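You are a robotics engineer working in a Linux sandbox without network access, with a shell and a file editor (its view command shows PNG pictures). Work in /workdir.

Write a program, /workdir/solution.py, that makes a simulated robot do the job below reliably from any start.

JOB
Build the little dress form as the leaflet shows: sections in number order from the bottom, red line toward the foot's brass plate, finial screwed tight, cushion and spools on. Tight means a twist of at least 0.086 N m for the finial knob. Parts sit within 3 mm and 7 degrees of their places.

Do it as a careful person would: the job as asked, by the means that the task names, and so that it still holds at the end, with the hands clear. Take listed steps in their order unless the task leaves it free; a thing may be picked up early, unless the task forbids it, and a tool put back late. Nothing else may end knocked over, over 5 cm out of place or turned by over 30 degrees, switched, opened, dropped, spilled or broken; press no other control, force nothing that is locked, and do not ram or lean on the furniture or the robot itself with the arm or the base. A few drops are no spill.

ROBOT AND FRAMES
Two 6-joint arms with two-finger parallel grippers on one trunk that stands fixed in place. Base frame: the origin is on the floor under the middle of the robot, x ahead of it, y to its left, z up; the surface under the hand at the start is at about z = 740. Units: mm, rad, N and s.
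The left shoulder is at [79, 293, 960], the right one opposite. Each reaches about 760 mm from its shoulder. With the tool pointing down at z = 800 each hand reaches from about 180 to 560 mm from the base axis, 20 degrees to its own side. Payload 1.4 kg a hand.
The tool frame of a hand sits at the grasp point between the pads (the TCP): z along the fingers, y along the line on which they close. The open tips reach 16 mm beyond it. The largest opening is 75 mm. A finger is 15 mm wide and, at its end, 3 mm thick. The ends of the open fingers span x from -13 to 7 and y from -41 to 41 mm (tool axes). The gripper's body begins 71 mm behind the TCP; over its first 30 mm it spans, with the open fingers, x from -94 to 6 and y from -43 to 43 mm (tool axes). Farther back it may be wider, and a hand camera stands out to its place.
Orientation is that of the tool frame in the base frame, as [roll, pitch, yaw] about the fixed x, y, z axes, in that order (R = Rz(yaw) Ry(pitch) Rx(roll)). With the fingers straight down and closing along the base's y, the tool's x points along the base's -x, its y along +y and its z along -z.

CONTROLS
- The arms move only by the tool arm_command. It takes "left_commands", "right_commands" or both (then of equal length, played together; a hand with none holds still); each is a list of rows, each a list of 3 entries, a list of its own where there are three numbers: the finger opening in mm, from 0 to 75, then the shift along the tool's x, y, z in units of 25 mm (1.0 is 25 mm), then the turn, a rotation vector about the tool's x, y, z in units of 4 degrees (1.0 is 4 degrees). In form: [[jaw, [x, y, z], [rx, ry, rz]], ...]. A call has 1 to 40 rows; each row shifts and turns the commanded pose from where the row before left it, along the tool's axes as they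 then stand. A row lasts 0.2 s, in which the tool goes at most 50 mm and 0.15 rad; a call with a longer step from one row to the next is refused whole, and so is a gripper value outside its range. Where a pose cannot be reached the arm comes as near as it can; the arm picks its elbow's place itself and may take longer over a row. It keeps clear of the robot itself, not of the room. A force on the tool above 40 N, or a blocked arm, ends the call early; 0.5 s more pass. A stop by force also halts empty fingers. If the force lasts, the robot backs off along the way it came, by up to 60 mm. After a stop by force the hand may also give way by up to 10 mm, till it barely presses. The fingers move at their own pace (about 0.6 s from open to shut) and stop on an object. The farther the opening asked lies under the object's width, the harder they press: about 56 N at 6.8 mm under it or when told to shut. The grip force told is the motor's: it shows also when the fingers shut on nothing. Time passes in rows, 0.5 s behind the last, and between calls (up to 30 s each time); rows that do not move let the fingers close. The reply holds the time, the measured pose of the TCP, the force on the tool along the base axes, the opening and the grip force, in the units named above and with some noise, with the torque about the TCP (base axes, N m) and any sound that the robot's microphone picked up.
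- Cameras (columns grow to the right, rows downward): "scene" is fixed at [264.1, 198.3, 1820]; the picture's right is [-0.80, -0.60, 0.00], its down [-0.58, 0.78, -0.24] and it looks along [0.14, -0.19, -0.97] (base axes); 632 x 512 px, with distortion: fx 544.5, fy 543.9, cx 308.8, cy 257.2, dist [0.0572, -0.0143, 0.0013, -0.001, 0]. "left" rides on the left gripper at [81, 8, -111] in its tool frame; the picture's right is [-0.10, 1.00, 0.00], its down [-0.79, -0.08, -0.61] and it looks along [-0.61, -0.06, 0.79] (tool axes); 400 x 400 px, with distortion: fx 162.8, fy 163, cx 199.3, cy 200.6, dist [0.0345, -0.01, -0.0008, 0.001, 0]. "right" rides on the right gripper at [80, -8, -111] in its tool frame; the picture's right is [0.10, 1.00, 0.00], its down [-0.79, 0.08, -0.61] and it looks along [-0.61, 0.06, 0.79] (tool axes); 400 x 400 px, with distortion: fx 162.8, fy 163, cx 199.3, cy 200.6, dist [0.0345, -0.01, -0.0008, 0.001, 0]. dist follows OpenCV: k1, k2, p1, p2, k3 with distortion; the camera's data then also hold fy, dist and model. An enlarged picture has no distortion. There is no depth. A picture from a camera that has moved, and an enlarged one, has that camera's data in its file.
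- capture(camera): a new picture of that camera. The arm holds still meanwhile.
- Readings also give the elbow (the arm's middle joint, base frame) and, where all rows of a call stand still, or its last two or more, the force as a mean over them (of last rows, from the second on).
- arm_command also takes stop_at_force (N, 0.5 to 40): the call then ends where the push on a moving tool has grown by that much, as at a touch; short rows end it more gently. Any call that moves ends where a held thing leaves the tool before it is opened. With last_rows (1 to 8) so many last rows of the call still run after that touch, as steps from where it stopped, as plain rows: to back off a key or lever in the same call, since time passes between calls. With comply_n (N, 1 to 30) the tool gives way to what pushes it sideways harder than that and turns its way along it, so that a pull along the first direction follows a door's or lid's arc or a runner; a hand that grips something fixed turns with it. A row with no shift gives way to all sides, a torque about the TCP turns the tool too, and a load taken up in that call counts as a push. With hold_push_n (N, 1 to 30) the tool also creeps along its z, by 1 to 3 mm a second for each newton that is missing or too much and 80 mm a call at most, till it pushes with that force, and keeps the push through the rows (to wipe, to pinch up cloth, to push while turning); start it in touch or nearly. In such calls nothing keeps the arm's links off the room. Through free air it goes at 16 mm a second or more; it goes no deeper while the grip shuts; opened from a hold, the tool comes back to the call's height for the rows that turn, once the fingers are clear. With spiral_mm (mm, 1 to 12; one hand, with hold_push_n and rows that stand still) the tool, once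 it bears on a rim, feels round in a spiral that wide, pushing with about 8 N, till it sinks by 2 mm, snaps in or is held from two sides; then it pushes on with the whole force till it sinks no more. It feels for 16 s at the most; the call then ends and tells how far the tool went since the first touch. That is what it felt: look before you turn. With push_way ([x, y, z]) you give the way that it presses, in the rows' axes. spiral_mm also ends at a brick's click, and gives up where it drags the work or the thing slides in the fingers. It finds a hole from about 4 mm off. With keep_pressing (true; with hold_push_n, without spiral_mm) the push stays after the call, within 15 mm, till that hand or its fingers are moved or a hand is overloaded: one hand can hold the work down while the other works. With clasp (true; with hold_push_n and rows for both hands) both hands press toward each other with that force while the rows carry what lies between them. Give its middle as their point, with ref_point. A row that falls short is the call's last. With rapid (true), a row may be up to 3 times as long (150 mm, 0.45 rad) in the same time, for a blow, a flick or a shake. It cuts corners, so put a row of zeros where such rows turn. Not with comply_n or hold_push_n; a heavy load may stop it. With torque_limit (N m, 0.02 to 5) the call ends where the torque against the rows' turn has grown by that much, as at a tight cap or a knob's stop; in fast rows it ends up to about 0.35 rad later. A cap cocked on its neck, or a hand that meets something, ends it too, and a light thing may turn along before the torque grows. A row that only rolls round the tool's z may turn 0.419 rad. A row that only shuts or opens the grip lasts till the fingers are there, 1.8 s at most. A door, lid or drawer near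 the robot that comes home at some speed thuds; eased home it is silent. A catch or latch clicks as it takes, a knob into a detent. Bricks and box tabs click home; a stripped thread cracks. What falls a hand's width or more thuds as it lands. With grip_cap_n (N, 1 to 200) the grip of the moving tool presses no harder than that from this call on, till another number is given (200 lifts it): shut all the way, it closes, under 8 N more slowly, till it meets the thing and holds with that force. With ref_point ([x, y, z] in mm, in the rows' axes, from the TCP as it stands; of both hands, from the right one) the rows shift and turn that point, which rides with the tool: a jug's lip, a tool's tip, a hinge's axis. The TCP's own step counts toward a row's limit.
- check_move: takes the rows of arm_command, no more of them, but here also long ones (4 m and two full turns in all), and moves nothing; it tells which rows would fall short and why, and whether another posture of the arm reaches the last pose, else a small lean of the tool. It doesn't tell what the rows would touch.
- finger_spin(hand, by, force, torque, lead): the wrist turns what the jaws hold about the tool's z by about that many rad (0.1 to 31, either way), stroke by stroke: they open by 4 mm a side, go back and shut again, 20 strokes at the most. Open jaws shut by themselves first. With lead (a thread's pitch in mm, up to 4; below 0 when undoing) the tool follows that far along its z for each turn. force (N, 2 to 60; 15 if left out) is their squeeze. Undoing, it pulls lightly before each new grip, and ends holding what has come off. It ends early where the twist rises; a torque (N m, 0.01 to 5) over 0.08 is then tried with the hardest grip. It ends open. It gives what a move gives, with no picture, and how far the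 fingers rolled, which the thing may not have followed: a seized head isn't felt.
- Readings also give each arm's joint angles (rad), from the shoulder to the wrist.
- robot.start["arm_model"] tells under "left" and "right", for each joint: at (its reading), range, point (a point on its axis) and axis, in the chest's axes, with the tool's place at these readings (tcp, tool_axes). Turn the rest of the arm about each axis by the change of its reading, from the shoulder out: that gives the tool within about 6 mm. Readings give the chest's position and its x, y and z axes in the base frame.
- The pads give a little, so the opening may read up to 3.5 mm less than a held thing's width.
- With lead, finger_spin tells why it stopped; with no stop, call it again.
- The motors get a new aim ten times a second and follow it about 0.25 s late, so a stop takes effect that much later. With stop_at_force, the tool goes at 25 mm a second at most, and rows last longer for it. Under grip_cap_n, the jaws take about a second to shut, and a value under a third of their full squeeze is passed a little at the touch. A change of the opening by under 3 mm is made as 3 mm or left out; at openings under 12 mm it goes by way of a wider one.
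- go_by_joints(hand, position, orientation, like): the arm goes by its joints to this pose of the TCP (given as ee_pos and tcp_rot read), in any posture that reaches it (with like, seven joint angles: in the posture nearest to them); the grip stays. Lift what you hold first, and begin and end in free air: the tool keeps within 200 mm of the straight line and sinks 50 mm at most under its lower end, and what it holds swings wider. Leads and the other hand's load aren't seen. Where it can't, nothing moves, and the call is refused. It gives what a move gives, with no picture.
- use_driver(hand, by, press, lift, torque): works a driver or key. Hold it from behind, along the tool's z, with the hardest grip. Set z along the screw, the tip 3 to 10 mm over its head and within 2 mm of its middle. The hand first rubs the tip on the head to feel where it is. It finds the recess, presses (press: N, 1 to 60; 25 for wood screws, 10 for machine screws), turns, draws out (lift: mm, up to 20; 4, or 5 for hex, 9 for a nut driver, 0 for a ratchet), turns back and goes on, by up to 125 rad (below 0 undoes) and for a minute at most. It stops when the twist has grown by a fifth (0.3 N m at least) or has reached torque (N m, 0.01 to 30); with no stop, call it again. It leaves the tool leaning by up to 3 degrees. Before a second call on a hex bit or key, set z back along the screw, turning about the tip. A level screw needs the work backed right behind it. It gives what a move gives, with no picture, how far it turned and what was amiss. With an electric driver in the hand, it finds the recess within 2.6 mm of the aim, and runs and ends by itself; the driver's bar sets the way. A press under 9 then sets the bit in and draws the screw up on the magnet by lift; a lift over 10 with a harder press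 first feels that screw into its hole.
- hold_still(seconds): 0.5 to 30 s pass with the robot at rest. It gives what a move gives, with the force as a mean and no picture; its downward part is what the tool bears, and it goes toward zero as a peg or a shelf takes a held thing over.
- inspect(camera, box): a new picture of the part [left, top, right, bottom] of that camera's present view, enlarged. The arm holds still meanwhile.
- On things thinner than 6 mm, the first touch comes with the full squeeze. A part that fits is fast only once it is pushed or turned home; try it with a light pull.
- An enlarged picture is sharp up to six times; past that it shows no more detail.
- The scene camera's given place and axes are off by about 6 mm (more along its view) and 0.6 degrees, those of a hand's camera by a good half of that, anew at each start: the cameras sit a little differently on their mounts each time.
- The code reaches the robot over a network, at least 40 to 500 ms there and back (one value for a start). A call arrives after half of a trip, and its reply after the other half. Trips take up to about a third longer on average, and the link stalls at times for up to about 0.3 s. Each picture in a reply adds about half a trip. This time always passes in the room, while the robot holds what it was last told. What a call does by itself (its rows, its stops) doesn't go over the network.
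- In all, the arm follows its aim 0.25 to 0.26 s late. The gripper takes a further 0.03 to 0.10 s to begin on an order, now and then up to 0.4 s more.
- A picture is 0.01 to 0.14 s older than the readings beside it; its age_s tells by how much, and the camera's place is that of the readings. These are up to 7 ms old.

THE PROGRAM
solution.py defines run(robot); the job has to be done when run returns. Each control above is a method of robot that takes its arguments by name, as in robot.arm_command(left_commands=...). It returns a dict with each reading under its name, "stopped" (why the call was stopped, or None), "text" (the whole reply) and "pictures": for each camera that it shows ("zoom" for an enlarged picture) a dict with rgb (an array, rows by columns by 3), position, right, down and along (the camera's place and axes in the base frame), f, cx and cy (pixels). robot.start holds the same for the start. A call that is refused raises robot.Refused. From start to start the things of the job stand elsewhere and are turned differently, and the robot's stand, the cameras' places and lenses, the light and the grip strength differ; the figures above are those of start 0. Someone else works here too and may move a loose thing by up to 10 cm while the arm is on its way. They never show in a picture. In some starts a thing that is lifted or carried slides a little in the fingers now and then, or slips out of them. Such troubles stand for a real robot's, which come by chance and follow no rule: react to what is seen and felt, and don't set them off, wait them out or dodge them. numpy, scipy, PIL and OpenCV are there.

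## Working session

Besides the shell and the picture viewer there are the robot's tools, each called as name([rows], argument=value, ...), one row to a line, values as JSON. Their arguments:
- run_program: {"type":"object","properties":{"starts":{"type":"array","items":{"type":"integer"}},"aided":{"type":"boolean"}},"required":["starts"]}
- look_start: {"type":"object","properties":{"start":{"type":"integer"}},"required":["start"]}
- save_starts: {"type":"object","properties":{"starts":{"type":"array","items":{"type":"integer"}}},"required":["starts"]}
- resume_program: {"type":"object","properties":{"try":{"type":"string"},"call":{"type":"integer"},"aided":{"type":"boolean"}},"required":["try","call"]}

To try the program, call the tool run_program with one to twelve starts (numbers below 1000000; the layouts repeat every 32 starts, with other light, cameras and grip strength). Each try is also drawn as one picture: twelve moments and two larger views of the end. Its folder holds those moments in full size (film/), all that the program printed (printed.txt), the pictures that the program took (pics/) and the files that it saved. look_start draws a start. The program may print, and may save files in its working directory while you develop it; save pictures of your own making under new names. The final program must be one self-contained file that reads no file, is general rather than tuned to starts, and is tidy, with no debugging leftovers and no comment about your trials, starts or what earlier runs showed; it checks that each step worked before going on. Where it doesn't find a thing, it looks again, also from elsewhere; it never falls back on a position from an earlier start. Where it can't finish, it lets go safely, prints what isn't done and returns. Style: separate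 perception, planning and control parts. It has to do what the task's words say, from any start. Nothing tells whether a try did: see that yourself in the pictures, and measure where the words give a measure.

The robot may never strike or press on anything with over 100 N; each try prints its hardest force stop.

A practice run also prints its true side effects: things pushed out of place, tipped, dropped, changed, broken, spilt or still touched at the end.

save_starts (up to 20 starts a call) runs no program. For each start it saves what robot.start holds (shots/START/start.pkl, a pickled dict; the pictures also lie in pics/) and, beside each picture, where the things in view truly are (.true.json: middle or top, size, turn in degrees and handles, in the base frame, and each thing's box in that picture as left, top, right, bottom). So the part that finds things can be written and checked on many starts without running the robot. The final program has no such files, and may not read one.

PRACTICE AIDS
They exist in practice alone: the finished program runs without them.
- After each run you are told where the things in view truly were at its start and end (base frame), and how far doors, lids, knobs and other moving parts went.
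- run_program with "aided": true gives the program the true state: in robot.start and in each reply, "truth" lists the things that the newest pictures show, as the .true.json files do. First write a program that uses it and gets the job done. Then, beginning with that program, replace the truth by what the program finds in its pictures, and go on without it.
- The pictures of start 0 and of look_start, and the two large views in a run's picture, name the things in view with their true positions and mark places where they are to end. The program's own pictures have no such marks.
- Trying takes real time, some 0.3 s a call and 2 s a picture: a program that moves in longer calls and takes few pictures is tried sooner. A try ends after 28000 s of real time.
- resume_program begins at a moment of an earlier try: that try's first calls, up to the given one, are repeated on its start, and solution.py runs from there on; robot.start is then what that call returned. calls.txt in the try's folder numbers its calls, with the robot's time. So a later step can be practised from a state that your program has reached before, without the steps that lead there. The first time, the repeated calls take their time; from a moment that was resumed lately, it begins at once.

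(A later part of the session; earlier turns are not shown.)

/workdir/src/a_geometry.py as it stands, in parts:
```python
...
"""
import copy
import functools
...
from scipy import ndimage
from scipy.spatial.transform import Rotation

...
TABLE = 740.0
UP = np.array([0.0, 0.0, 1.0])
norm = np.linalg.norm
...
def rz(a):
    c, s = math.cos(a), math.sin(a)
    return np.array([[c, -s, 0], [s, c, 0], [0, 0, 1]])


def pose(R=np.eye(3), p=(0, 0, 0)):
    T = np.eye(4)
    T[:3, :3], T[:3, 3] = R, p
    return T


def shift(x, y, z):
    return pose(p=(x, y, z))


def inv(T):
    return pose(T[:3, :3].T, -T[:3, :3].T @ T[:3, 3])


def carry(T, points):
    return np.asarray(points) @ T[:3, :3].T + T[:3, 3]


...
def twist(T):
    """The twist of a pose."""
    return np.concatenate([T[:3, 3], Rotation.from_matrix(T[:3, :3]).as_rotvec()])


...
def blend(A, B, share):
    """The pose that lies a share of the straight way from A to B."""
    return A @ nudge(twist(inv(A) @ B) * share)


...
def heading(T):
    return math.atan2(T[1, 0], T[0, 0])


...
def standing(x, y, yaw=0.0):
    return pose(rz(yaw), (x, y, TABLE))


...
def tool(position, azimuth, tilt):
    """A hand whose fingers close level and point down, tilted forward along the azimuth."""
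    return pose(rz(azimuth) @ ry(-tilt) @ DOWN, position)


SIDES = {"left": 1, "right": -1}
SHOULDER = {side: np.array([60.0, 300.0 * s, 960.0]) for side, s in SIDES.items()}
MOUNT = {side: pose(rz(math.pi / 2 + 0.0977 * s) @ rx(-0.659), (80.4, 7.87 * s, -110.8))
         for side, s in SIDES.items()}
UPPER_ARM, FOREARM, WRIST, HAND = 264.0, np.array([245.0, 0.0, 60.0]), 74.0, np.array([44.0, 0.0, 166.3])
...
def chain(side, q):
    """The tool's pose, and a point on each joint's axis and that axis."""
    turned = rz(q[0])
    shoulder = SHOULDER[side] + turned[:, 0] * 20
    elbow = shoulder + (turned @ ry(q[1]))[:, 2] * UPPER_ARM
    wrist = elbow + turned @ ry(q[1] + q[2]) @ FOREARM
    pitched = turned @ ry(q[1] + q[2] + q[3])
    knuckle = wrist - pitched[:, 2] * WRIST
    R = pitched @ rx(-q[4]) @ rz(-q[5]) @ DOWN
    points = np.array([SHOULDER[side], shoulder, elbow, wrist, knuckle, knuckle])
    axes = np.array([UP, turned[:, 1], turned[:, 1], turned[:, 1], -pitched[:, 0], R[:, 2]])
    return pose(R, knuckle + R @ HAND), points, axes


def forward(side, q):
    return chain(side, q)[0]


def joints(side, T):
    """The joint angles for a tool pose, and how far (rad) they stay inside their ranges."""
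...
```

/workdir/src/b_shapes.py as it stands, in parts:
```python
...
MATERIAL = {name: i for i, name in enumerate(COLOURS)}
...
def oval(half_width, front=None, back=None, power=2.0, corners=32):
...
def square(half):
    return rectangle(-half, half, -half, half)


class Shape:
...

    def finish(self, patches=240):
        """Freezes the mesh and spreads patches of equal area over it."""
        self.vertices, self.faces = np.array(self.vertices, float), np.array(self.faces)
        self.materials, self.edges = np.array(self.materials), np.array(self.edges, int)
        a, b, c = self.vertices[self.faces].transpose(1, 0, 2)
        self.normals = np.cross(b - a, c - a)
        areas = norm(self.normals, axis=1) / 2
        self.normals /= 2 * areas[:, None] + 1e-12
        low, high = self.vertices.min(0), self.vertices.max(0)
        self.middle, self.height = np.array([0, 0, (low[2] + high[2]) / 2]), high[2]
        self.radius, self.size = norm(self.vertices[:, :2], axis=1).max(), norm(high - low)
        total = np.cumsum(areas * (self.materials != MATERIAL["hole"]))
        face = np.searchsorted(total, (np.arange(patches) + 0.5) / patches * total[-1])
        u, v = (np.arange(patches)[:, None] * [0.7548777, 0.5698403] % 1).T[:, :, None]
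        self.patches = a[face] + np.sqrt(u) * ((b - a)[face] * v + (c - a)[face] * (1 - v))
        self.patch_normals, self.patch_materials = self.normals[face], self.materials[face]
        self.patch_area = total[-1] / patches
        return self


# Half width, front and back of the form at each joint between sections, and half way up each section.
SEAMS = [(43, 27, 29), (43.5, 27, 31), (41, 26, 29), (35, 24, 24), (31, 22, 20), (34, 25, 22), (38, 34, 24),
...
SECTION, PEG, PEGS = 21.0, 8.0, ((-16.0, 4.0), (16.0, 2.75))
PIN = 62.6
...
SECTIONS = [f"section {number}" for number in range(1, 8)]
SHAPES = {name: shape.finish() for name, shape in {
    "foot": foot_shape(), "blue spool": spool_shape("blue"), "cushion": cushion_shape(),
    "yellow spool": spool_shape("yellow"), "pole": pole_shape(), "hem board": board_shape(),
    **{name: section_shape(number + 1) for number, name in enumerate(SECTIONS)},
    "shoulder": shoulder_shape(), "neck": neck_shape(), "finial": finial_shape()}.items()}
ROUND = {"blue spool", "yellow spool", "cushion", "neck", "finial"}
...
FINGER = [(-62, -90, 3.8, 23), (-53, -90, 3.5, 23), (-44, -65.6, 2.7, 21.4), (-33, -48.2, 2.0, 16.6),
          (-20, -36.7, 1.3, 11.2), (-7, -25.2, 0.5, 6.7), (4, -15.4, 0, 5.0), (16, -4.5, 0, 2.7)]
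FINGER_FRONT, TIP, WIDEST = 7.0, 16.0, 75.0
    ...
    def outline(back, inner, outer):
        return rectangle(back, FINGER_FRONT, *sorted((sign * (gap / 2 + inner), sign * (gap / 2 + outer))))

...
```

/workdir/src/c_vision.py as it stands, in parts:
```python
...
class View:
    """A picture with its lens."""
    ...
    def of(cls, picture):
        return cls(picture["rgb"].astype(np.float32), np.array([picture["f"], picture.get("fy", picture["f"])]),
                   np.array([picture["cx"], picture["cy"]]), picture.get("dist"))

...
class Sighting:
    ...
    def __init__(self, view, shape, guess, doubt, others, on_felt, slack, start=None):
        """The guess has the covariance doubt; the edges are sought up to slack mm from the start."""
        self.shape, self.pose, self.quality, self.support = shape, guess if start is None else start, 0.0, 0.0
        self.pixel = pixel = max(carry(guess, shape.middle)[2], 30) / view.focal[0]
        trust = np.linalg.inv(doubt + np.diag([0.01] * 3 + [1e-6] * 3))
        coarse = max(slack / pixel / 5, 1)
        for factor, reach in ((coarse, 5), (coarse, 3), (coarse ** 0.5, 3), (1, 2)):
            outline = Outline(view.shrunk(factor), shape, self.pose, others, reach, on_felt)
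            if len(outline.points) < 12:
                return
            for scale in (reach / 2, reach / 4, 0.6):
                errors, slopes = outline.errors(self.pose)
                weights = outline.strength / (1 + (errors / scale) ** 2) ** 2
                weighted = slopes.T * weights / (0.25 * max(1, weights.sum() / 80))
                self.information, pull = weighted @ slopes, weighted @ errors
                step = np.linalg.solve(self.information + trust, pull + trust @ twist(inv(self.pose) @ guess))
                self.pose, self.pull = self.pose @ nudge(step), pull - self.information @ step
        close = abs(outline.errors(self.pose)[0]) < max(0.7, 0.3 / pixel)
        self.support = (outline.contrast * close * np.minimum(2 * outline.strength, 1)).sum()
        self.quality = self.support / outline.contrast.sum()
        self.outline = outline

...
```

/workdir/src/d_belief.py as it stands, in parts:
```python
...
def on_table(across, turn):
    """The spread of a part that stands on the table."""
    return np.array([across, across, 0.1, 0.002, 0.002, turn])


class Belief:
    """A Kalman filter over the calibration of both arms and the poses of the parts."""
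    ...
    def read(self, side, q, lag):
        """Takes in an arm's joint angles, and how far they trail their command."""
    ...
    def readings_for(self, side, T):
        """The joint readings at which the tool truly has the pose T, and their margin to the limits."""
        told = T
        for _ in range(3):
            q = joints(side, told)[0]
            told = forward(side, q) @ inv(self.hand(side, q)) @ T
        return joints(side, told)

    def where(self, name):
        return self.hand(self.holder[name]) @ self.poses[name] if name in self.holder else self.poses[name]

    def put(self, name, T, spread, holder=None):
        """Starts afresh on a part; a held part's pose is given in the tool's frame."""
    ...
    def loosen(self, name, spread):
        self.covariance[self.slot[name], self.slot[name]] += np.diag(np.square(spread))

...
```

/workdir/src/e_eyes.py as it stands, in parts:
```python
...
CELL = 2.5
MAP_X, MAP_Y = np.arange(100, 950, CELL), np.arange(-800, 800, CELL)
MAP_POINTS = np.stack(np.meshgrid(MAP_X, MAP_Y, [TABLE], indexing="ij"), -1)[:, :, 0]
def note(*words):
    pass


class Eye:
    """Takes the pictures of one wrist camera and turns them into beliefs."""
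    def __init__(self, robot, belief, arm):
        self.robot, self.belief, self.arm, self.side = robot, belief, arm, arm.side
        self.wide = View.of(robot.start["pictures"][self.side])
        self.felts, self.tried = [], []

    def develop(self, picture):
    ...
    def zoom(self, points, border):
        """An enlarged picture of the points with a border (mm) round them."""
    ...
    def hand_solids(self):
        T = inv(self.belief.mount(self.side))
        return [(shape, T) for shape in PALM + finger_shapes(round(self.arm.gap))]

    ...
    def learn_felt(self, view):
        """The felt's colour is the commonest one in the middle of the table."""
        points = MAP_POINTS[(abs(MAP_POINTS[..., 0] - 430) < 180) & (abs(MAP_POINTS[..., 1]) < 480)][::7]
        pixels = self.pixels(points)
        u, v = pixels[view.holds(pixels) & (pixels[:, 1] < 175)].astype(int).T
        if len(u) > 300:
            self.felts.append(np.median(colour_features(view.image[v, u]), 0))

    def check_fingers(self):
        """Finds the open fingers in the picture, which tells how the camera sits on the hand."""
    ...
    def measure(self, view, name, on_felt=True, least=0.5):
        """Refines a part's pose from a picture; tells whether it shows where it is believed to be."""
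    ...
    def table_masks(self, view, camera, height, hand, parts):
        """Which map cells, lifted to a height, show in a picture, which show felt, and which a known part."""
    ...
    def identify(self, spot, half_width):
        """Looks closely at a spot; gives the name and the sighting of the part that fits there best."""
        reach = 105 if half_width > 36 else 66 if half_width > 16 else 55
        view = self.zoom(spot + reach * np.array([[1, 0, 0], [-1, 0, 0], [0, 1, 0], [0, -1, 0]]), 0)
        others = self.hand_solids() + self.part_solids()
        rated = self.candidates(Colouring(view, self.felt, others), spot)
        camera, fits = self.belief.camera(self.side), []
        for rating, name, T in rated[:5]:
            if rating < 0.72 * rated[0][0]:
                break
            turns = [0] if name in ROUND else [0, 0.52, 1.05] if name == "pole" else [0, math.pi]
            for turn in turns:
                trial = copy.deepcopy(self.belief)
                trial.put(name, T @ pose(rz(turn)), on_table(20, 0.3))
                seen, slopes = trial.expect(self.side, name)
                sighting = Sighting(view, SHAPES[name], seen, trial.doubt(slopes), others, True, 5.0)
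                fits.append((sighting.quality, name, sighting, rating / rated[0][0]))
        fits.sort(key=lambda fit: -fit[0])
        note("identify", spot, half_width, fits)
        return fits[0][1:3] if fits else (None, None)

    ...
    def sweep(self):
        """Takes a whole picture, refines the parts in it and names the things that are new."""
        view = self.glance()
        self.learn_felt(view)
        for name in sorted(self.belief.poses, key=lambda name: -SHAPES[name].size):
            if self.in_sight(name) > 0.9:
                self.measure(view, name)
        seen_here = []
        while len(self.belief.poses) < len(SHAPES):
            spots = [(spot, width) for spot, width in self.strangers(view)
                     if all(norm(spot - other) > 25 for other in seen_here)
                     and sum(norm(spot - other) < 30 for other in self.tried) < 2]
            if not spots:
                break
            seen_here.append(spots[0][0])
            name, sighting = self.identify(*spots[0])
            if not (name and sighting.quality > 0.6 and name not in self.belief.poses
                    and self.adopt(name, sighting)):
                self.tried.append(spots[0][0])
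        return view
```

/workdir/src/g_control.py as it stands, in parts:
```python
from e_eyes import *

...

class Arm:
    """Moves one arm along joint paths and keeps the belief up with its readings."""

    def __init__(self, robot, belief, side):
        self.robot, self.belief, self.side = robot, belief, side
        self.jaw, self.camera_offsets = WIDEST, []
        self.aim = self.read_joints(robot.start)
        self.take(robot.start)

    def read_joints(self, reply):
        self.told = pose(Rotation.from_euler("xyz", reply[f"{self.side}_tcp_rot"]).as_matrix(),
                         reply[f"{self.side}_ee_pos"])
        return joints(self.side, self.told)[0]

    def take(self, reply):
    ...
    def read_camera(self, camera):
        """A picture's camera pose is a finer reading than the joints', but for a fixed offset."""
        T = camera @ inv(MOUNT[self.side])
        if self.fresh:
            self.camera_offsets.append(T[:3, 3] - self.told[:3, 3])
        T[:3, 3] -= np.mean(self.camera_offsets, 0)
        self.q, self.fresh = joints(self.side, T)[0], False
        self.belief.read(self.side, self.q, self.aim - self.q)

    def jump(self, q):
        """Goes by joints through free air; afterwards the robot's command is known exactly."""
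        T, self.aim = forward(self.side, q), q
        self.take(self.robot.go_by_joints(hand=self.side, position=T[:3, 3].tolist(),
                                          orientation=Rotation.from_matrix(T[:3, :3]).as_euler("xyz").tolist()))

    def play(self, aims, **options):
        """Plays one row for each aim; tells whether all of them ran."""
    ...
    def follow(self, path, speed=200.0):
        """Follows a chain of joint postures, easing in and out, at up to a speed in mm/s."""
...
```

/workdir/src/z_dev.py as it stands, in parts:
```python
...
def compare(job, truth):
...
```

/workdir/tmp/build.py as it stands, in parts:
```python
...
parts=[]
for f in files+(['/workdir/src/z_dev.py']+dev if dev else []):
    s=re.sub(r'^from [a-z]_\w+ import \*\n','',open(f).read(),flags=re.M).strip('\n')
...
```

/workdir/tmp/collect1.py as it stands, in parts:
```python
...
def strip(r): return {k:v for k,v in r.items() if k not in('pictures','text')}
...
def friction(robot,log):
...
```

```bash
cd /workdir; python3 - <<'E'
s=open('src/b_shapes.py').read()
old=s[s.index("    def finish(self"):s.index("# Half width, front and back")]
new='''    def finish(self):
        """Freezes the mesh and spreads points over it: few for rating colours, many for keeping clear of it."""
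        self.vertices, self.faces = np.array(self.vertices, float), np.array(self.faces)
        self.materials, self.edges = np.array(self.materials), np.array(self.edges, int)
        a, b, c = self.vertices[self.faces].transpose(1, 0, 2)
        self.normals = np.cross(b - a, c - a)
        areas = norm(self.normals, axis=1) / 2
        self.normals /= 2 * areas[:, None] + 1e-12
        self.low, self.high = self.vertices.min(0), self.vertices.max(0)
        self.middle, self.height = np.array([0, 0, (self.low[2] + self.high[2]) / 2]), self.high[2]
        self.radius, self.size = norm(self.vertices[:, :2], axis=1).max(), norm(self.high - self.low)
        total = np.cumsum(areas * (self.materials != MATERIAL["hole"]))

        def scatter(count):
            face = np.searchsorted(total, (np.arange(count) + 0.5) / count * total[-1])
            u, v = (np.arange(count)[:, None] * [0.7548777, 0.5698403] % 1).T[:, :, None]
            return a[face] + np.sqrt(u) * ((b - a)[face] * v + (c - a)[face] * (1 - v)), face

        self.patches, face = scatter(240)
        self.patch_normals, self.patch_materials = self.normals[face], self.materials[face]
        self.patch_area = total[-1] / 240
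        self.skin = np.vstack([self.vertices, scatter(int(total[-1] / 30))[0]])
        return self


'''
s=s.replace(old,new); open('src/b_shapes.py','w').write(s)

s=open('src/c_vision.py').read()
s=s.replace('''self.shape, self.pose, self.quality, self.support = shape, guess if start is None else start, 0.0, 0.0''','''self.shape, self.pose = shape, guess if start is None else start
        self.quality = self.support = self.marked = 0.0''')
s=s.replace('''        self.support = (outline.contrast * close * np.minimum(2 * outline.strength, 1)).sum()
        self.quality = self.support / outline.contrast.sum()
''','''        met = close * np.minimum(2 * outline.strength, 1)
        self.support = outline.contrast @ met
        self.quality = self.support / outline.contrast.sum()
        marks = np.isin(outline.sides, [MATERIAL["red"], MATERIAL["brass"]]).any(0)
        self.marked = met[marks].sum() / (marks.sum() + 1)
''')
open('src/c_vision.py','w').write(s)

s=open('src/e_eyes.py').read()
s=s.replace("if rating < 0.72 * rated[0][0]:","if rating <= max(0.72 * rated[0][0], 0):")
s=s.replace("fits.append((sighting.quality, name, sighting, rating / rated[0][0]))","fits.append((sighting.quality + 0.2 * sighting.marked, name, sighting, rating / rated[0][0]))")
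s=s.replace('''        self.felts, self.tried = [], []
''','''        self.felts, self.tried, self.records = [], [], []
''')
s=s.replace('''        self.learn_felt(view)
''','''        self.learn_felt(view)
        self.records.append((view, self.belief.camera(self.side), self.hand_solids()))
''')
s+='''

def chart_table(eyes, belief):
    """From the whole pictures so far: the mask of the table top, and points on all things that aren't parts."""
    levels = [4, 14, 26, 42, 62, 90, 130, 180, 250]
    clear = np.zeros((len(levels), *MAP_POINTS.shape[:2]), bool)
    foreign = np.zeros(MAP_POINTS.shape[:2], bool)
    watched = foreign.copy()
    for eye in eyes:
        for view, camera, hand in eye.records:
            parts = [(SHAPES[name], inv(camera) @ T) for name, T in belief.poses.items()]
            for level, height in enumerate(levels[:-1]):
                shown, bare, known = eye.table_masks(view, camera, height, hand, parts)
                clear[level] |= bare
                if level == 0:
                    foreign |= shown & ~bare & ~known
                    watched |= shown
    clear[-1] = True
    labels = ndimage.label(ndimage.binary_opening(clear[0], iterations=2))[0]
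    felt = labels == np.bincount(labels[labels > 0]).argmax()
    top = cv2.fillConvexPoly(np.zeros(felt.shape, np.uint8), cv2.convexHull(cv2.findNonZero(felt.astype(np.uint8))), 1) > 0
    taken = np.zeros(felt.shape, np.uint8)
    for name, T in belief.poses.items():
        cells = (carry(T, SHAPES[name].vertices)[:, 1::-1] - [MAP_Y[0], MAP_X[0]]) / CELL
        cv2.fillConvexPoly(taken, cv2.convexHull(np.round(cells).astype(np.int32)), 1)
    blocked = (foreign | ~watched) & ~clear[0] & ~ndimage.binary_dilation(taken, iterations=3)
    blocked = ndimage.binary_opening(blocked & (ndimage.binary_erosion(top, iterations=4) | (MAP_POINTS[..., 0] > 480)))
    heights = np.array(levels)[clear.argmax(0)] * blocked
    points = []
    for height in range(4, 250, 8):
        solid = heights > height
        rim = solid & ~(ndimage.binary_erosion(solid, border_value=1) & (heights > height + 8))
        points.append(MAP_POINTS[rim][::2 if height < 60 else 5] + UP * height)
    return top & ~blocked, np.vstack(points)
'''
open('src/e_eyes.py','w').write(s)
E
cat > src/f_planning.py <<'E'
from e_eyes import *

# ======================================================================================================
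# Planning
# ======================================================================================================

# Each part in the leaflet's order: its place on the foot, and how far above that it starts to engage.
PLACES = {"foot": (shift(0, 0, 0), 0.0), "blue spool": (shift(-PIN, 0, 12), 34.4), "cushion": (shift(0, 0, 12), 20.0),
          "yellow spool": (shift(PIN, 0, 12), 34.4), "pole": (shift(0, 0, 14), 18.0),
          "hem board": (shift(0, 0, 94), 12.7),
          **{name: (shift(0, 0, 112 + SECTION * i), PEG) for i, name in enumerate(SECTIONS + ["shoulder"])},
          "neck": (shift(0, 0, 280), 25.8), "finial": (shift(0, 0, 298), 7.8)}
ORDER = list(PLACES)
TILTS = (0.1, 0.25, 0.38, 0.48, 0.58, 0.68, 0.76, 0.82, 0.87, 0.92, 0.97, 1.03, 1.1)
HOVER = 45.0

Grasp = collections.namedtuple("Grasp", "hand width opening cost")
Move = collections.namedtuple("Move", "name side grasp target")


def holds_of(name, firm):
    """Where a part can be pinched: x, height of the fingertips, directions (None: any) and a cost."""
    lengthwise, square_on = [0, math.pi], list(np.arange(4) * math.pi / 2)
    askew = [a + b for a in lengthwise for b in (-0.45, -0.22, 0.22, 0.45)]
    pegs = [(x, SHAPES[name].height - PEG + 1.2, None, 5 - r / 2) for x, r in PEGS]
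    best, others = {
        "foot": ((0, 14.5, square_on, 0), []),
        "pole": ((0, 81.2, square_on, 0), [(0, 62, None, 1)]),
        "blue spool": ((0, 12, None, 0), [(0, 20, None, 0.5)]),
        "yellow spool": ((0, 12, None, 0), [(0, 20, None, 0.5)]),
        "cushion": ((0, 3, None, 0), []),
        "neck": ((0, 3, None, 0), [(0, 8, None, 0.5)]),
        "finial": ((0, 2, None, 0), [(0, 14, None, 0.5)]),
        "hem board": ((0, 4, lengthwise, 0), [(0, 4, askew, 1.5), *pegs]),
        "shoulder": ((0, 2.2, lengthwise, 0), [(0, 25, None, 1)]),
    }.get(name, ((0, 3, lengthwise, 0), [(0, 3, askew, 1.5), *pegs]))
    return [best] if firm else [best, *others]


@functools.lru_cache(None)
def grasps_of(name, firm):
    """Hand poses in the frame of an upright part. Firm ones are good for building with."""
    grasps, skin = [], SHAPES[name].skin
    for x, height, azimuths, cost in holds_of(name, firm):
        within = skin[(skin[:, 2] > height - 0.5) & (skin[:, 2] < height + 16)]
        if x or name == "foot":
            within = within[norm(within[:, :2] - [x, 0], axis=1) < 15]
        if name == "foot":
            within = np.pad(square(10), ((0, 0), (0, 1)))
        for azimuth in np.arange(24) * math.tau / 24 if azimuths is None else azimuths:
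            across = (within - [x, 0, 0]) @ rz(azimuth)[:, 1]
            width = np.ptp(across)
            shorts = [0.0] if firm or width < 25 or name == "pole" else [0.0, 0.12 * width, 0.22 * width]
            for tilt, short in itertools.product(TILTS, shorts):
                if width < WIDEST - 7 and (not short or tilt > 0.7):
                    c, s = math.cos(tilt), math.sin(tilt)
                    offset = [-10 * s - c - short, (across.min() + across.max()) / 2, height + TIP * c + FINGER_FRONT * s]
                    grasps.append(Grasp(tool([x, 0, 0] + rz(azimuth) @ offset, azimuth, tilt), width,
                                        min(width + 20, WIDEST), cost + 20 * short / width + 2 * abs(tilt - 0.4)))
    return grasps


def box_distance(*beyond):
    """Distance to a box, from how far points lie beyond it along each axis."""
    beyond = np.array(beyond)
    return np.sqrt((np.maximum(beyond, 0) ** 2).sum(0)) + np.minimum(beyond.max(0), 0)


def rod_distance(points, a, b, radius):
    share = np.clip((points - a) @ (b - a) / ((b - a) @ (b - a)), 0, 1)
    return norm(points - a - share[:, None] * (b - a), axis=1) - radius


def finger_distance(points, gap):
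    """Distance from points in the tool's frame to the fingers."""
    x, y, z = points.T
    levels, *faces = np.array(FINGER).T
    back, inner, outer = (np.interp(z, levels, face) for face in faces)
    y = abs(y) - gap / 2
    return box_distance(np.maximum(x - FINGER_FRONT, 0.74 * (back - x)), np.maximum(inner - y, y - outer),
                        np.maximum(z - TIP, levels[0] - z))


def body_distance(points, side, gap):
    """Distance from points in the tool's frame to the palm, the motor and the camera."""
    x, y, z = points.T
    palm = box_distance(abs(x + 42) - 52, abs(y) - max(45, gap / 2 + 24), abs(z + 80) - 22)
    motor = rod_distance(points, np.array([-44, 0, -101.0]), -HAND, 36)
    camera = MOUNT[side][:3, 3]
    stalk = rod_distance(points, np.array([-20, 0, -135.0]), camera, 9)
    return np.min([palm, motor, stalk, norm(points - camera, axis=1) - 19], 0)


class Room:
    """The things to keep clear of, as points."""

    def __init__(self, belief, fixtures, things):
        self.belief = belief
        self.points = np.vstack([fixtures] + [carry(T, SHAPES[name].skin) for name, T in things])
        self.tall = self.points[self.points[:, 2] > TABLE + 70][::3]

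    def clearance(self, side, q, gap, load=None, low=False):
        """The least distance from an arm and its load (name, pose in the hand) to anything.

        With low, the fingertips and the load may come down to the table.
        """
        T = self.belief.hand(side, q)
        offsets = self.points - carry(T, [0, 0, -70])
        points = carry(inv(T), self.points[np.einsum("ij,ij->i", offsets, offsets) < 190 ** 2])
        corners = [(x, y * (gap / 2 + w), z) for x, w, z in ((7, 3, TIP), (-4.5, 3, TIP), (-94, 23, -53), (12, 23, -58))
                   for y in (-1, 1)]
        heights = carry(T, corners)[:, 2] - TABLE
        least = [60.0, heights[:4].min() + 30 * low, heights[4:].min(), (T @ MOUNT[side])[2, 3] - TABLE - 17]
        if len(points):
            least += [finger_distance(points, gap).min(), body_distance(points, side, gap).min() - 3]
        if load and not low:
            shape = SHAPES[load[0]]
            least.append(carry(T @ load[1], shape.vertices)[:, 2].min() - TABLE)
            if len(points):
                x, y, z = carry(inv(load[1]), points).T
                a, b, c = np.maximum(shape.high, -shape.low)
                rim = (np.hypot(x / a, y / b) - 1.05) * b
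                least.append(box_distance(rim, np.maximum(z - c, -z)).min())
        if len(self.tall):
            _, _, elbow, wrist, knuckle, _ = chain(side, q)[1]
            least += [rod_distance(self.tall, a, b, 48).min() for a, b in ((elbow, wrist), (wrist, knuckle))]
        return min(least)

    def reaches(self, side, T, gap, rise):
        """The clearance on the way straight down to a tool pose from a height; below zero if out of reach."""
        least = 60.0
        for height in (0, rise, rise / 2):
            q, margin = self.belief.readings_for(side, shift(0, 0, height) @ T)
            if margin < 0.03:
                return -1.0
            least = min(least, self.clearance(side, q, gap, low=True), 4 + 60 * margin)
            if least < 0:
                break
        return least

    def route(self, side, start, goal, gap, load=None):
        """Joint postures that lead from start to goal clear of everything, or None."""
        nodes = [start, goal]
        for q in (start, goal):
            T = forward(side, q)
            inward = (SHOULDER[side] - T[:3, 3]) * [1, 1, 0]
            for pull, rise in itertools.product((0, 0.15, 0.35), (0, 35, 90, 160, 250)):
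                q, margin = joints(side, shift(*(inward * pull + UP * rise)) @ T)
                if margin > 0.05 and (pull or rise):
                    nodes.append(q)
        nodes += [posture(side, bearing, 250, 1000, 0, 0.3) for bearing in (-0.5, 0.0, 0.5)]
        room = [self.clearance(side, q, gap, load) for q in nodes]
        marks = np.array([carry(forward(side, q), [(0, 0, 0), (80, 0, -110), (-90, 0, -60)]) for q in nodes])
        lengths = norm(marks[:, None] - marks[None], axis=3).max(2)

        @functools.lru_cache(None)
        def free(a, b, wanted):
            shares = np.linspace(0, 1, int(lengths[a, b] / 16) + 3)[1:-1]
            for share in shares[np.argsort(abs(shares - 0.5))]:
                needed = min(wanted, room[a] - 2 + 0.15 * share * lengths[a, b],
                             room[b] - 2 + 0.15 * (1 - share) * lengths[a, b])
                if self.clearance(side, nodes[a] + share * (nodes[b] - nodes[a]), gap, load) < needed:
                    return False
            return True

        for wanted in (24, 12):
            vias = [i for i in range(2, len(nodes)) if room[i] > wanted]
            routes = [(0, *via, 1) for count in range(3) for via in itertools.permutations(vias, count)]
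            routes.sort(key=lambda route: sum(lengths[a, b] + 15 for a, b in zip(route, route[1:])))
            for route in routes:
                if all(free(a, b, wanted) for a, b in zip(route, route[1:])):
                    return [nodes[i] for i in route[1:]]
        return None


def posture(side, bearing, distance, height, turn, tilt):
    """Joints for a hand at a bearing and distance from its shoulder; the right arm mirrors the left."""
    sign = SIDES[side]
    position = SHOULDER[side] * [1, 1, 0] + rz(sign * bearing) @ [distance, 0, height]
    return joints(side, tool(position, sign * (bearing + turn), tilt))[0]


def crowding(clearance):
    """What it costs to work with little room."""
    return 12 / clearance if clearance > 3 else math.inf


class Planner:
    """Chooses the site for the form, and which hand takes a part how and where to."""

    def __init__(self, belief, top, fixtures):
        self.belief, self.fixtures = belief, fixtures
        self.free = cv2.distanceTransform(top.astype(np.uint8), cv2.DIST_L2, 5) * CELL
        sites = [standing(x, y, math.pi / 2) for x in (345, 330, 360) for y in (0, -25, 25, -50, 50)]
        rim = np.pad(oval(100, 70), ((0, 0), (0, 1)))
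        self.site = max(sites, key=lambda T: min(self.elbow_room(carry(T, rim)).min(), 20))

    def elbow_room(self, points):
        """How far points of the table are from its edges and from things that aren't parts."""
        cells = np.round((points[..., :2] - [MAP_X[0], MAP_Y[0]]) / CELL).astype(int)
        cells = np.clip(cells, 0, np.array(self.free.shape) - 1)
        return self.free[cells[..., 0], cells[..., 1]]

    def room(self, *left_out, ghosts=()):
        """The room as believed, with ghosts of parts where they are to end."""
        things = [(name, T) for name, T in self.belief.poses.items()
                  if name not in left_out and name not in self.belief.holder]
        return Room(self.belief, self.fixtures, things + [(name, self.site @ PLACES[name][0]) for name in ghosts])

    def in_the_way(self, name):
        """Whether a part lies where the foot is to stand or where the hands work round it."""
        x, y, _ = carry(inv(self.site) @ self.belief.where(name), SHAPES[name].vertices).T
        return np.hypot(x / 112, y / 85).min() < (1.6 if name == "pole" else 1)

    def places_on_form(self, name):
        """The poses, all alike, in which a part may end."""
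        turns = 24 if name in ROUND else {"pole": 4, "foot": 2}.get(name, 1)
        return [(self.site @ PLACES[name][0] @ pose(rz(math.tau * k / turns)), 0.0) for k in range(turns)]

    def places_on_table(self, name, side):
        """Free spots near a part, and turns there, from which it is easily taken for building."""
        shape, now = SHAPES[name], self.belief.where(name)
        spots = MAP_POINTS[::8, ::8].reshape(-1, 3)
        away = spots - SHOULDER[side]
        distance, bearing = norm(away[:, :2], axis=1), np.arctan2(away[:, 1], away[:, 0])
        others = self.room(name, ghosts=["foot"]).points
        others = cKDTree(others[others[:, 2] < TABLE + 60, :2])
        space = np.minimum(others.query(spots[:, :2], distance_upper_bound=200)[0], self.elbow_room(spots)) - shape.radius
        costs = (norm(spots - now[:3, 3], axis=1) / 250 + 45 / np.clip(space, 1, 60) + abs(distance - 380) / 200
                 + np.maximum(260 - norm(spots - self.site[:3, 3], axis=1), 0) / 25)
        costs[(space < 18) | (distance < 230) | (distance > 540) | (abs(bearing) > 0.8)] = math.inf
        building = 0.0 if side == "right" else math.pi
        building += heading(self.site) - math.pi / 2
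        places = []
        for _ in range(10):
            best = costs.argmin()
            if costs[best] == math.inf:
                break
            for turn in np.arange(-9, 9) * math.pi / 9:
                awkward = 0 if name in ROUND or name == "pole" else min(abs(turn) ** 3 / 3, 4)
                places.append((standing(*spots[best, :2], bearing[best] + turn - building), costs[best] + awkward))
            costs[norm(spots - spots[best], axis=1) < 50] = math.inf
        return places

    def plan(self, name, onto_form, ghosts=(), shunned=()):
        """The best move of a part onto the form, or else to a handier spot on the table; None if there is none."""
        now, skin = self.belief.where(name), SHAPES[name].skin
        room, best, best_cost = self.room(name, ghosts=ghosts), None, math.inf
        below = [ghost for ghost in ghosts if ORDER.index(ghost) < ORDER.index(name)]
        goal_room = self.room(name, ghosts=below) if onto_form else room
        rise = PLACES[name][1] + 14 if onto_form and name != "foot" else 25
        for side in SIDES:
            if norm(now[:2, 3] - SHOULDER[side][:2]) > 790:
                continue
            targets = self.places_on_form(name) if onto_form else self.places_on_table(name, side)
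            options = []
            for grasp in grasps_of(name, onto_form):
                q, margin = joints(side, shift(*(SHOULDER[side] - now[:3, 3]) * [0.02, 0.02, 0]) @ now @ grasp.hand)
                if margin > 0:
                    again = sum(side == other.side and norm(grasp.hand[:3, :3] - other.grasp.hand[:3, :3]) < 0.3
                                for other in shunned)
                    options.append((grasp.cost + 0.15 * q[5] ** 2 + 0.2 / (margin + 0.1) + 2 * again, grasp))
            cheapest = min([cost for _, cost in targets], default=math.inf)
            for cost, grasp in sorted(options, key=lambda option: option[0]):
                if cost + cheapest + 0.6 > best_cost:
                    break
                points = carry(inv(grasp.hand), skin)
                if min(finger_distance(points, grasp.opening).min() - 0.5,
                       body_distance(points, side, grasp.opening).min() - 5) < 0:
                    continue
                cost += crowding(room.reaches(side, now @ grasp.hand, grasp.opening, HOVER))
                if cost + cheapest > best_cost or cost == math.inf:
                    continue
                ends = []
                for target, extra in targets:
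                    q, margin = joints(side, shift(0, 0, rise) @ target @ grasp.hand)
                    if margin > 0.02:
                        ends.append((extra + 0.15 * q[5] ** 2 + 0.3 / (margin + 0.1), target))
                for extra, target in sorted(ends, key=lambda end: end[0])[:12]:
                    if cost + extra + 0.2 > best_cost:
                        break
                    extra += crowding(goal_room.reaches(side, target @ grasp.hand, grasp.width + 12, rise))
                    if cost + extra < best_cost:
                        best, best_cost = Move(name, side, grasp, target), cost + extra
        note("plan", name, onto_form, best and best.side, best_cost)
        return best
E
sed -i 's/^import copy/import collections\nimport copy/; s/^from scipy.spatial.transform/from scipy.spatial import cKDTree\nfrom scipy.spatial.transform/' src/a_geometry.py
python3 - <<'E'
s=open('/workdir/src/g_control.py').read()
s=s.replace("from e_eyes import","from f_planning import")
s=s.replace('''        self.told = pose(Rotation.from_euler("xyz", reply[f"{self.side}_tcp_rot"]).as_matrix(),
                         reply[f"{self.side}_ee_pos"])
        return joints(self.side, self.told)[0]
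''','''        q = np.delete(reply[f"{self.side}_joint angles"], 2) - np.array([0, 0, 1, 1, 1, 0]) * math.pi / 2
        return q * [-1, 1, 1, 1, -1, -1] if self.side == "left" else q
''')
s=s.replace("self.camera_offsets.append(T[:3, 3] - self.told[:3, 3])","self.camera_offsets.append(T[:3, 3] - forward(self.side, self.q)[:3, 3])")
s=s.replace('''

class Arm:''','''
# How far each joint trails its command, by friction, once it has moved.
FRICTION = np.array([0.005, 0.0135, 0.007, 0.008, 0.008, 0.0065])


class Arm:''')
s+='''
    def lead(self, goal):
        """The command that brings the joints from where they are to a goal, allowing for their friction."""
        need, lag = goal - self.q, self.aim - self.q
        way = np.sign(need)
        ahead = np.clip(lag * way, 0.75 * FRICTION, 2.5 * FRICTION)
        return np.where(abs(need) > 0.0008, goal + way * ahead, self.aim)

    def glide(self, T, speed=60.0):
        """Takes the tool straight to a true pose."""
        now = self.belief.hand(self.side)
        count = int(norm(T[:3, 3] - now[:3, 3]) / 15) + 1
        path = np.array([self.belief.readings_for(self.side, blend(now, T, (k + 1) / count))[0] for k in range(count)])
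        if joints(self.side, forward(self.side, path[-1]))[1] < 0:
            raise Setback("a pose is out of reach")
        return self.follow(list(path + self.lead(path[-1]) - path[-1]), speed)

    def miss(self, T, point=(0, 0, 0)):
        """How far a point that rides on the tool is from where a tool pose would have it."""
        return carry(T, point) - carry(self.belief.hand(self.side), point)

    def settle(self, T, across, along, tries=4):
        """Glides to a pose and mends what is left, till it is met sideways and in height."""
        for _ in range(tries):
            if not self.glide(T):
                return False
            miss = self.miss(T)
            note("settle", miss)
            if norm(miss[:2]) < across and abs(miss[2]) < along:
                break
        return True

    def grip(self, jaw, force=200):
        self.jaw = jaw
        return self.play([self.aim] * 3, grip_cap_n=force)
'''
s=s.replace('''

class Arm:''','''

class Setback(Exception):
    """A step did not work out as planned."""


class Arm:''')
open('/workdir/src/g_control.py','w').write(s)
E
cat > src/h_job.py <<'E'
from g_control import *

# ======================================================================================================
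# The job
# ======================================================================================================

# Lookouts of the left arm, mirrored for the right: bearing and distance from the shoulder, height, turn, tilt.
LOOKOUTS = [(0.0, 310, 1000, 0.0, 0.05), (0.35, 400, 980, -0.9, 0.25), (0.0, 450, 1000, 0.0, 0.3),
            (-0.25, 470, 940, 1.1, 0.35), (-0.6, 480, 990, 0.45, 0.42), (-0.8, 340, 980, -0.6, 0.1),
            (-0.8, 400, 950, -0.75, 0.4)]
PARKED = (0.6, 230, 1000, 0.0, 0.2)


class Job:
    def __init__(self, robot):
        self.belief = Belief()
        self.arms = {side: Arm(robot, self.belief, side) for side in SIDES}
        self.eyes = {side: Eye(robot, self.belief, arm) for side, arm in self.arms.items()}
        self.busy, self.built = None, []

    def survey(self):
        for side, arm in self.arms.items():
            arm.jump(posture(side, *PARKED))
        for side, arm in self.arms.items():
            for number, lookout in enumerate(LOOKOUTS):
                arm.follow([posture(side, *lookout)])
                if number < 2:
                    self.eyes[side].check_fingers()
                self.eyes[side].sweep()
            arm.follow([posture(side, *PARKED)])
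        self.planner = Planner(self.belief, *chart_table(self.eyes.values(), self.belief))

    def load(self, side):
        return next(((name, self.belief.poses[name]) for name, holder in self.belief.holder.items() if holder == side), None)

    def travel(self, side, q, speed=200.0):
        """Takes an arm through the room to a posture, after parking the other."""
        if self.busy not in (None, side):
            self.park()
        self.busy, arm = side, self.arms[side]
        route = self.planner.room().route(side, arm.q, q, max(arm.gap, arm.jaw), self.load(side))
        if route is None:
            raise Setback("no free way")
        route[-1] = q + np.sign(q - [arm.q, *route][-2]) * 0.75 * FRICTION
        if not arm.follow(route, speed):
            raise Setback(arm.stopped)

    def park(self):
        if self.busy:
            parked = posture(self.busy, *PARKED)
            self.travel(self.busy, parked)
            self.arms[self.busy].jump(parked)
            self.busy = None

    def above(self, side, T, *heights):
        """Joints for the first of some heights above a tool pose that is in reach."""
        for height in heights:
            q, margin = self.belief.readings_for(side, shift(0, 0, height) @ T)
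            if margin > 0.02:
                return q
        raise Setback("a pose is out of reach")

    def look(self, side, *names, border=8, on_felt=True):
        """Measures some parts in one enlarged picture; tells for each whether it showed as believed."""
        eye = self.eyes[side]
        view = eye.zoom(np.vstack([carry(self.belief.where(name), SHAPES[name].vertices) for name in names]), border)
        return [eye.measure(view, name, on_felt) for name in names]

    def pick(self, move):
        name, side, grasp = move.name, move.side, move.grasp
        arm, belief = self.arms[side], self.belief
        arm.jaw = grasp.opening
        self.travel(side, self.above(side, belief.where(name) @ grasp.hand, HOVER + 15, HOVER))
        belief.loosen(name, on_table(1.5, 0.03))
        if not self.look(side, name, border=14)[0]:
            raise Setback(f"the {name} isn't where it was")
        T = belief.where(name) @ grasp.hand
        arm.settle(shift(0, 0, 12) @ T, 2.0, 4.0, 2)
        arm.settle(T, 1.5, 1.0)
        held = inv(belief.hand(side)) @ belief.where(name)
        held[1, 3] = inv(grasp.hand)[1, 3]
        arm.grip(0)
        note("gripped", name, "gap", arm.gap, "width", grasp.width, "force", arm.force, "moved", arm.miss(T))
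        belief.put(name, held, [1.5, 1.5, 1.5, 0.04, 0.04, 0.04], side)
        arm.glide(shift(0, 0, 25) @ T)
        ok = self.look(side, name, border=10)[0]
        note("lifted", name, "gap", arm.gap, "force", arm.force, ok, "slid", twist(inv(held) @ belief.poses[name]) * [1, 1, 1, 57, 57, 57])
        if not ok:
            raise Setback(f"the {name} isn't in the hand")

    def hand_for(self, name, target):
        """The tool pose that gives a held part a pose; a round part keeps its present turn."""
        if name in ROUND:
            target = target @ pose(rz(heading(inv(target) @ self.belief.where(name))))
        return target @ inv(self.belief.poses[name])

    def release(self, name, side, spread):
        arm, belief = self.arms[side], self.belief
        T = belief.where(name)
        arm.grip(min(arm.gap + 14, WIDEST))
        belief.put(name, T, spread)

    def set_down(self, move):
        name, side = move.name, move.side
        arm, belief = self.arms[side], self.belief
        self.travel(side, self.above(side, move.target @ inv(belief.poses[name]), 25, 15), 120)
        T = self.hand_for(name, move.target)
        arm.settle(shift(0, 0, 5) @ T, 3.0, 3.0, 2)
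        arm.settle(shift(0, 0, -0.5) @ T, 5.0, 1.2, 3)
        self.release(name, side, on_table(2, 0.04))
        now = belief.poses[name]
        belief.poses[name] = standing(*now[:2, 3], heading(now))
        arm.glide(shift(0, 0, HOVER) @ belief.hand(side))
        if not self.look(side, name, border=12)[0]:
            raise Setback(f"the {name} isn't where it was put")

    def fit(self, move):
        name, side = move.name, move.side
        arm, belief = self.arms[side], self.belief
        under = "foot" if name in ORDER[1:5] else ORDER[ORDER.index(name) - 1]
        entry = PLACES[name][1]
        relative = inv(PLACES[under][0]) @ PLACES[name][0]
        turn = pose(rz(heading(inv(belief.where(under) @ relative) @ move.target)))
        if name not in ROUND:
            turn = pose(rz(round(heading(turn) / (math.pi / 2)) * math.pi / 2))

        def hand(height):
            return self.hand_for(name, belief.where(under) @ relative @ turn @ shift(0, 0, height))

        self.travel(side, self.above(side, belief.where(under) @ relative @ turn @ inv(belief.poses[name]),
                                     entry + 30, entry + 20, entry + 12), 120)
        belief.loosen(name, [0.7, 0.7, 0.7, 0.02, 0.02, 0.02])
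        belief.loosen(under, [0.7, 0.7, 0.2, 0.005, 0.005, 0.01])
        note("hover", self.look(side, name, under, on_felt=False))
        point = belief.poses[name][:3, 3]
        arm.settle(hand(entry + 8), 1.5, 3.0, 2)
        for k in range(6):
            arm.glide(hand(entry + 3))
            seen = self.look(side, name, under, on_felt=False)
            miss = arm.miss(hand(entry + 3), point)
            note("align", seen, miss, twist(inv(belief.hand(side)) @ hand(entry + 3))[3:] * 57)
            if norm(miss[:2]) < 0.6:
                break
        for height in (entry - 2, entry / 2 - 1, -1.5, -1.5):
            arm.glide(hand(height), 25)
            note("down", height, arm.miss(hand(0), point), "force", arm.force)
        self.look(side, name, under, on_felt=False)
        note("seated", twist(inv(belief.where(under) @ relative @ turn) @ belief.where(name)) * [1, 1, 1, 57, 57, 57])
        self.release(name, side, [1.5, 1.5, 1.5, 0.03, 0.03, 0.03])
        arm.glide(shift(0, 0, 28) @ belief.hand(side))
        seen = self.look(side, name, under, on_felt=False)
        note("left", seen, twist(inv(belief.where(under) @ relative @ turn) @ belief.where(name)) * [1, 1, 1, 57, 57, 57])

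    def stage(self, name, ghosts):
        move = self.planner.plan(name, False, ghosts)
        if move is None:
            raise Setback(f"no hand can take the {name}")
        self.pick(move)
        self.set_down(move)

    def place_foot(self):
        for name in ORDER[1:]:
            if self.planner.in_the_way(name):
                self.stage(name, [])
        move = self.planner.plan("foot", True)
        self.pick(move)
        self.set_down(move)
        self.planner.site = self.belief.where("foot").copy()

    def lay_out(self):
        for name in sorted(ORDER[1:], key=lambda name: self.belief.where(name)[0, 3]):
            for _ in range(3):
                if self.planner.plan(name, True, ORDER[1:ORDER.index(name)]):
                    break
                self.stage(name, [])

    def add(self, name):
        move = self.planner.plan(name, True)
        self.pick(move)
        self.fit(move)

    def work(self):
        self.survey()


def run(robot):
    Job(robot).work()
E
cat > tmp/main_steps.py <<'E'
def steps(job):
    yield 'survey', job.survey
    yield 'foot', job.place_foot
    yield 'layout', job.lay_out
    for n in ORDER[1:-1]: yield n, functools.partial(job.add, n)
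def dev_main(job, r):
    run_steps(job, r, steps)
E
cat >> src/z_dev.py <<'E'
def attach(job, r):
    for o in [job, *job.arms.values(), *job.eyes.values()]: o.robot = r
def save(job, r, tag, index):
    attach(job, None); recs = {s: e.records for s, e in job.eyes.items()}
    for e in job.eyes.values(): e.records = []
    try:
        import sys, io
        class P(pickle.Pickler):
            def reducer_override(s, o):
                if isinstance(o, type) and o.__name__ in globals() and globals()[o.__name__] is o and o.__module__ not in ('builtins',) and o.__name__ not in ('Rotation', 'cKDTree'): return (str, (o.__name__,))
                return NotImplemented
        state = dict(index=index, belief=job.belief.__dict__, arms={s: a.__dict__.copy() for s, a in job.arms.items()}, eyes={s: dict(felts=e.felts) for s, e in job.eyes.items()},
                     planner={k: v for k, v in job.planner.__dict__.items() if k != 'belief'}, job={k: v for k, v in job.__dict__.items() if k not in ('belief', 'arms', 'eyes', 'planner', 'robot')})
        for a in state['arms'].values(): a.pop('belief'); a.pop('robot')
        pickle.dump(state, open('ck_%04d_%s.pkl' % (r.n, tag.replace(' ', '')), 'wb'))
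    finally:
        attach(job, r)
        for s, e in job.eyes.items(): e.records = recs[s]
def restore(job, f):
    st = pickle.load(open(f, 'rb')); job.belief.__dict__.update(st['belief']); job.__dict__.update(st['job'])
    for s in SIDES: job.arms[s].__dict__.update(st['arms'][s]); job.eyes[s].__dict__.update(st['eyes'][s])
    job.planner = Planner.__new__(Planner); job.planner.__dict__.update(st['planner']); job.planner.belief = job.belief
    return st['index']
def run_steps(job, r, steps):
    first = 0
    if r.start.get('time', 1) > 0.5:
        f = open('/workdir/tmp/resume.txt').read().strip(); first = restore(job, f); r.n = int(f.split('ck_')[1][:4]); note('RESUMED', f)
    for i, (tag, fn) in enumerate(steps(job)):
        if i < first: continue
        note('=====', tag); fn()
        if tag == 'survey' and r.truth: compare(job, list(r.truth.values()))
        save(job, r, tag, i + 1)
E
python3 - <<'E'
s=open('/workdir/src/z_dev.py').read()
a=s.index("        import sys, io"); b=s.index("        state = dict(")
open('/workdir/src/z_dev.py','w').write(s[:a]+s[b:])
s=open('/workdir/src/e_eyes.py').read()
s=s.replace('''        self.wide = View.of(robot.start["pictures"][self.side])''','''        self.wide = View.of(robot.start["pictures"][self.side]) if "scene" in (robot.start.get("pictures") or {}) else None''')
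E
grep -n "self.wide" src/e_eyes.py | head -3; python3 tmp/build.py tmp/main_steps.py
```

```text
21:        self.wide = View.of(robot.start["pictures"][self.side])
30:        self.wide = self.develop(self.robot.capture(camera=self.side)["pictures"][self.side])
31:        return self.wide
1683 lines
```

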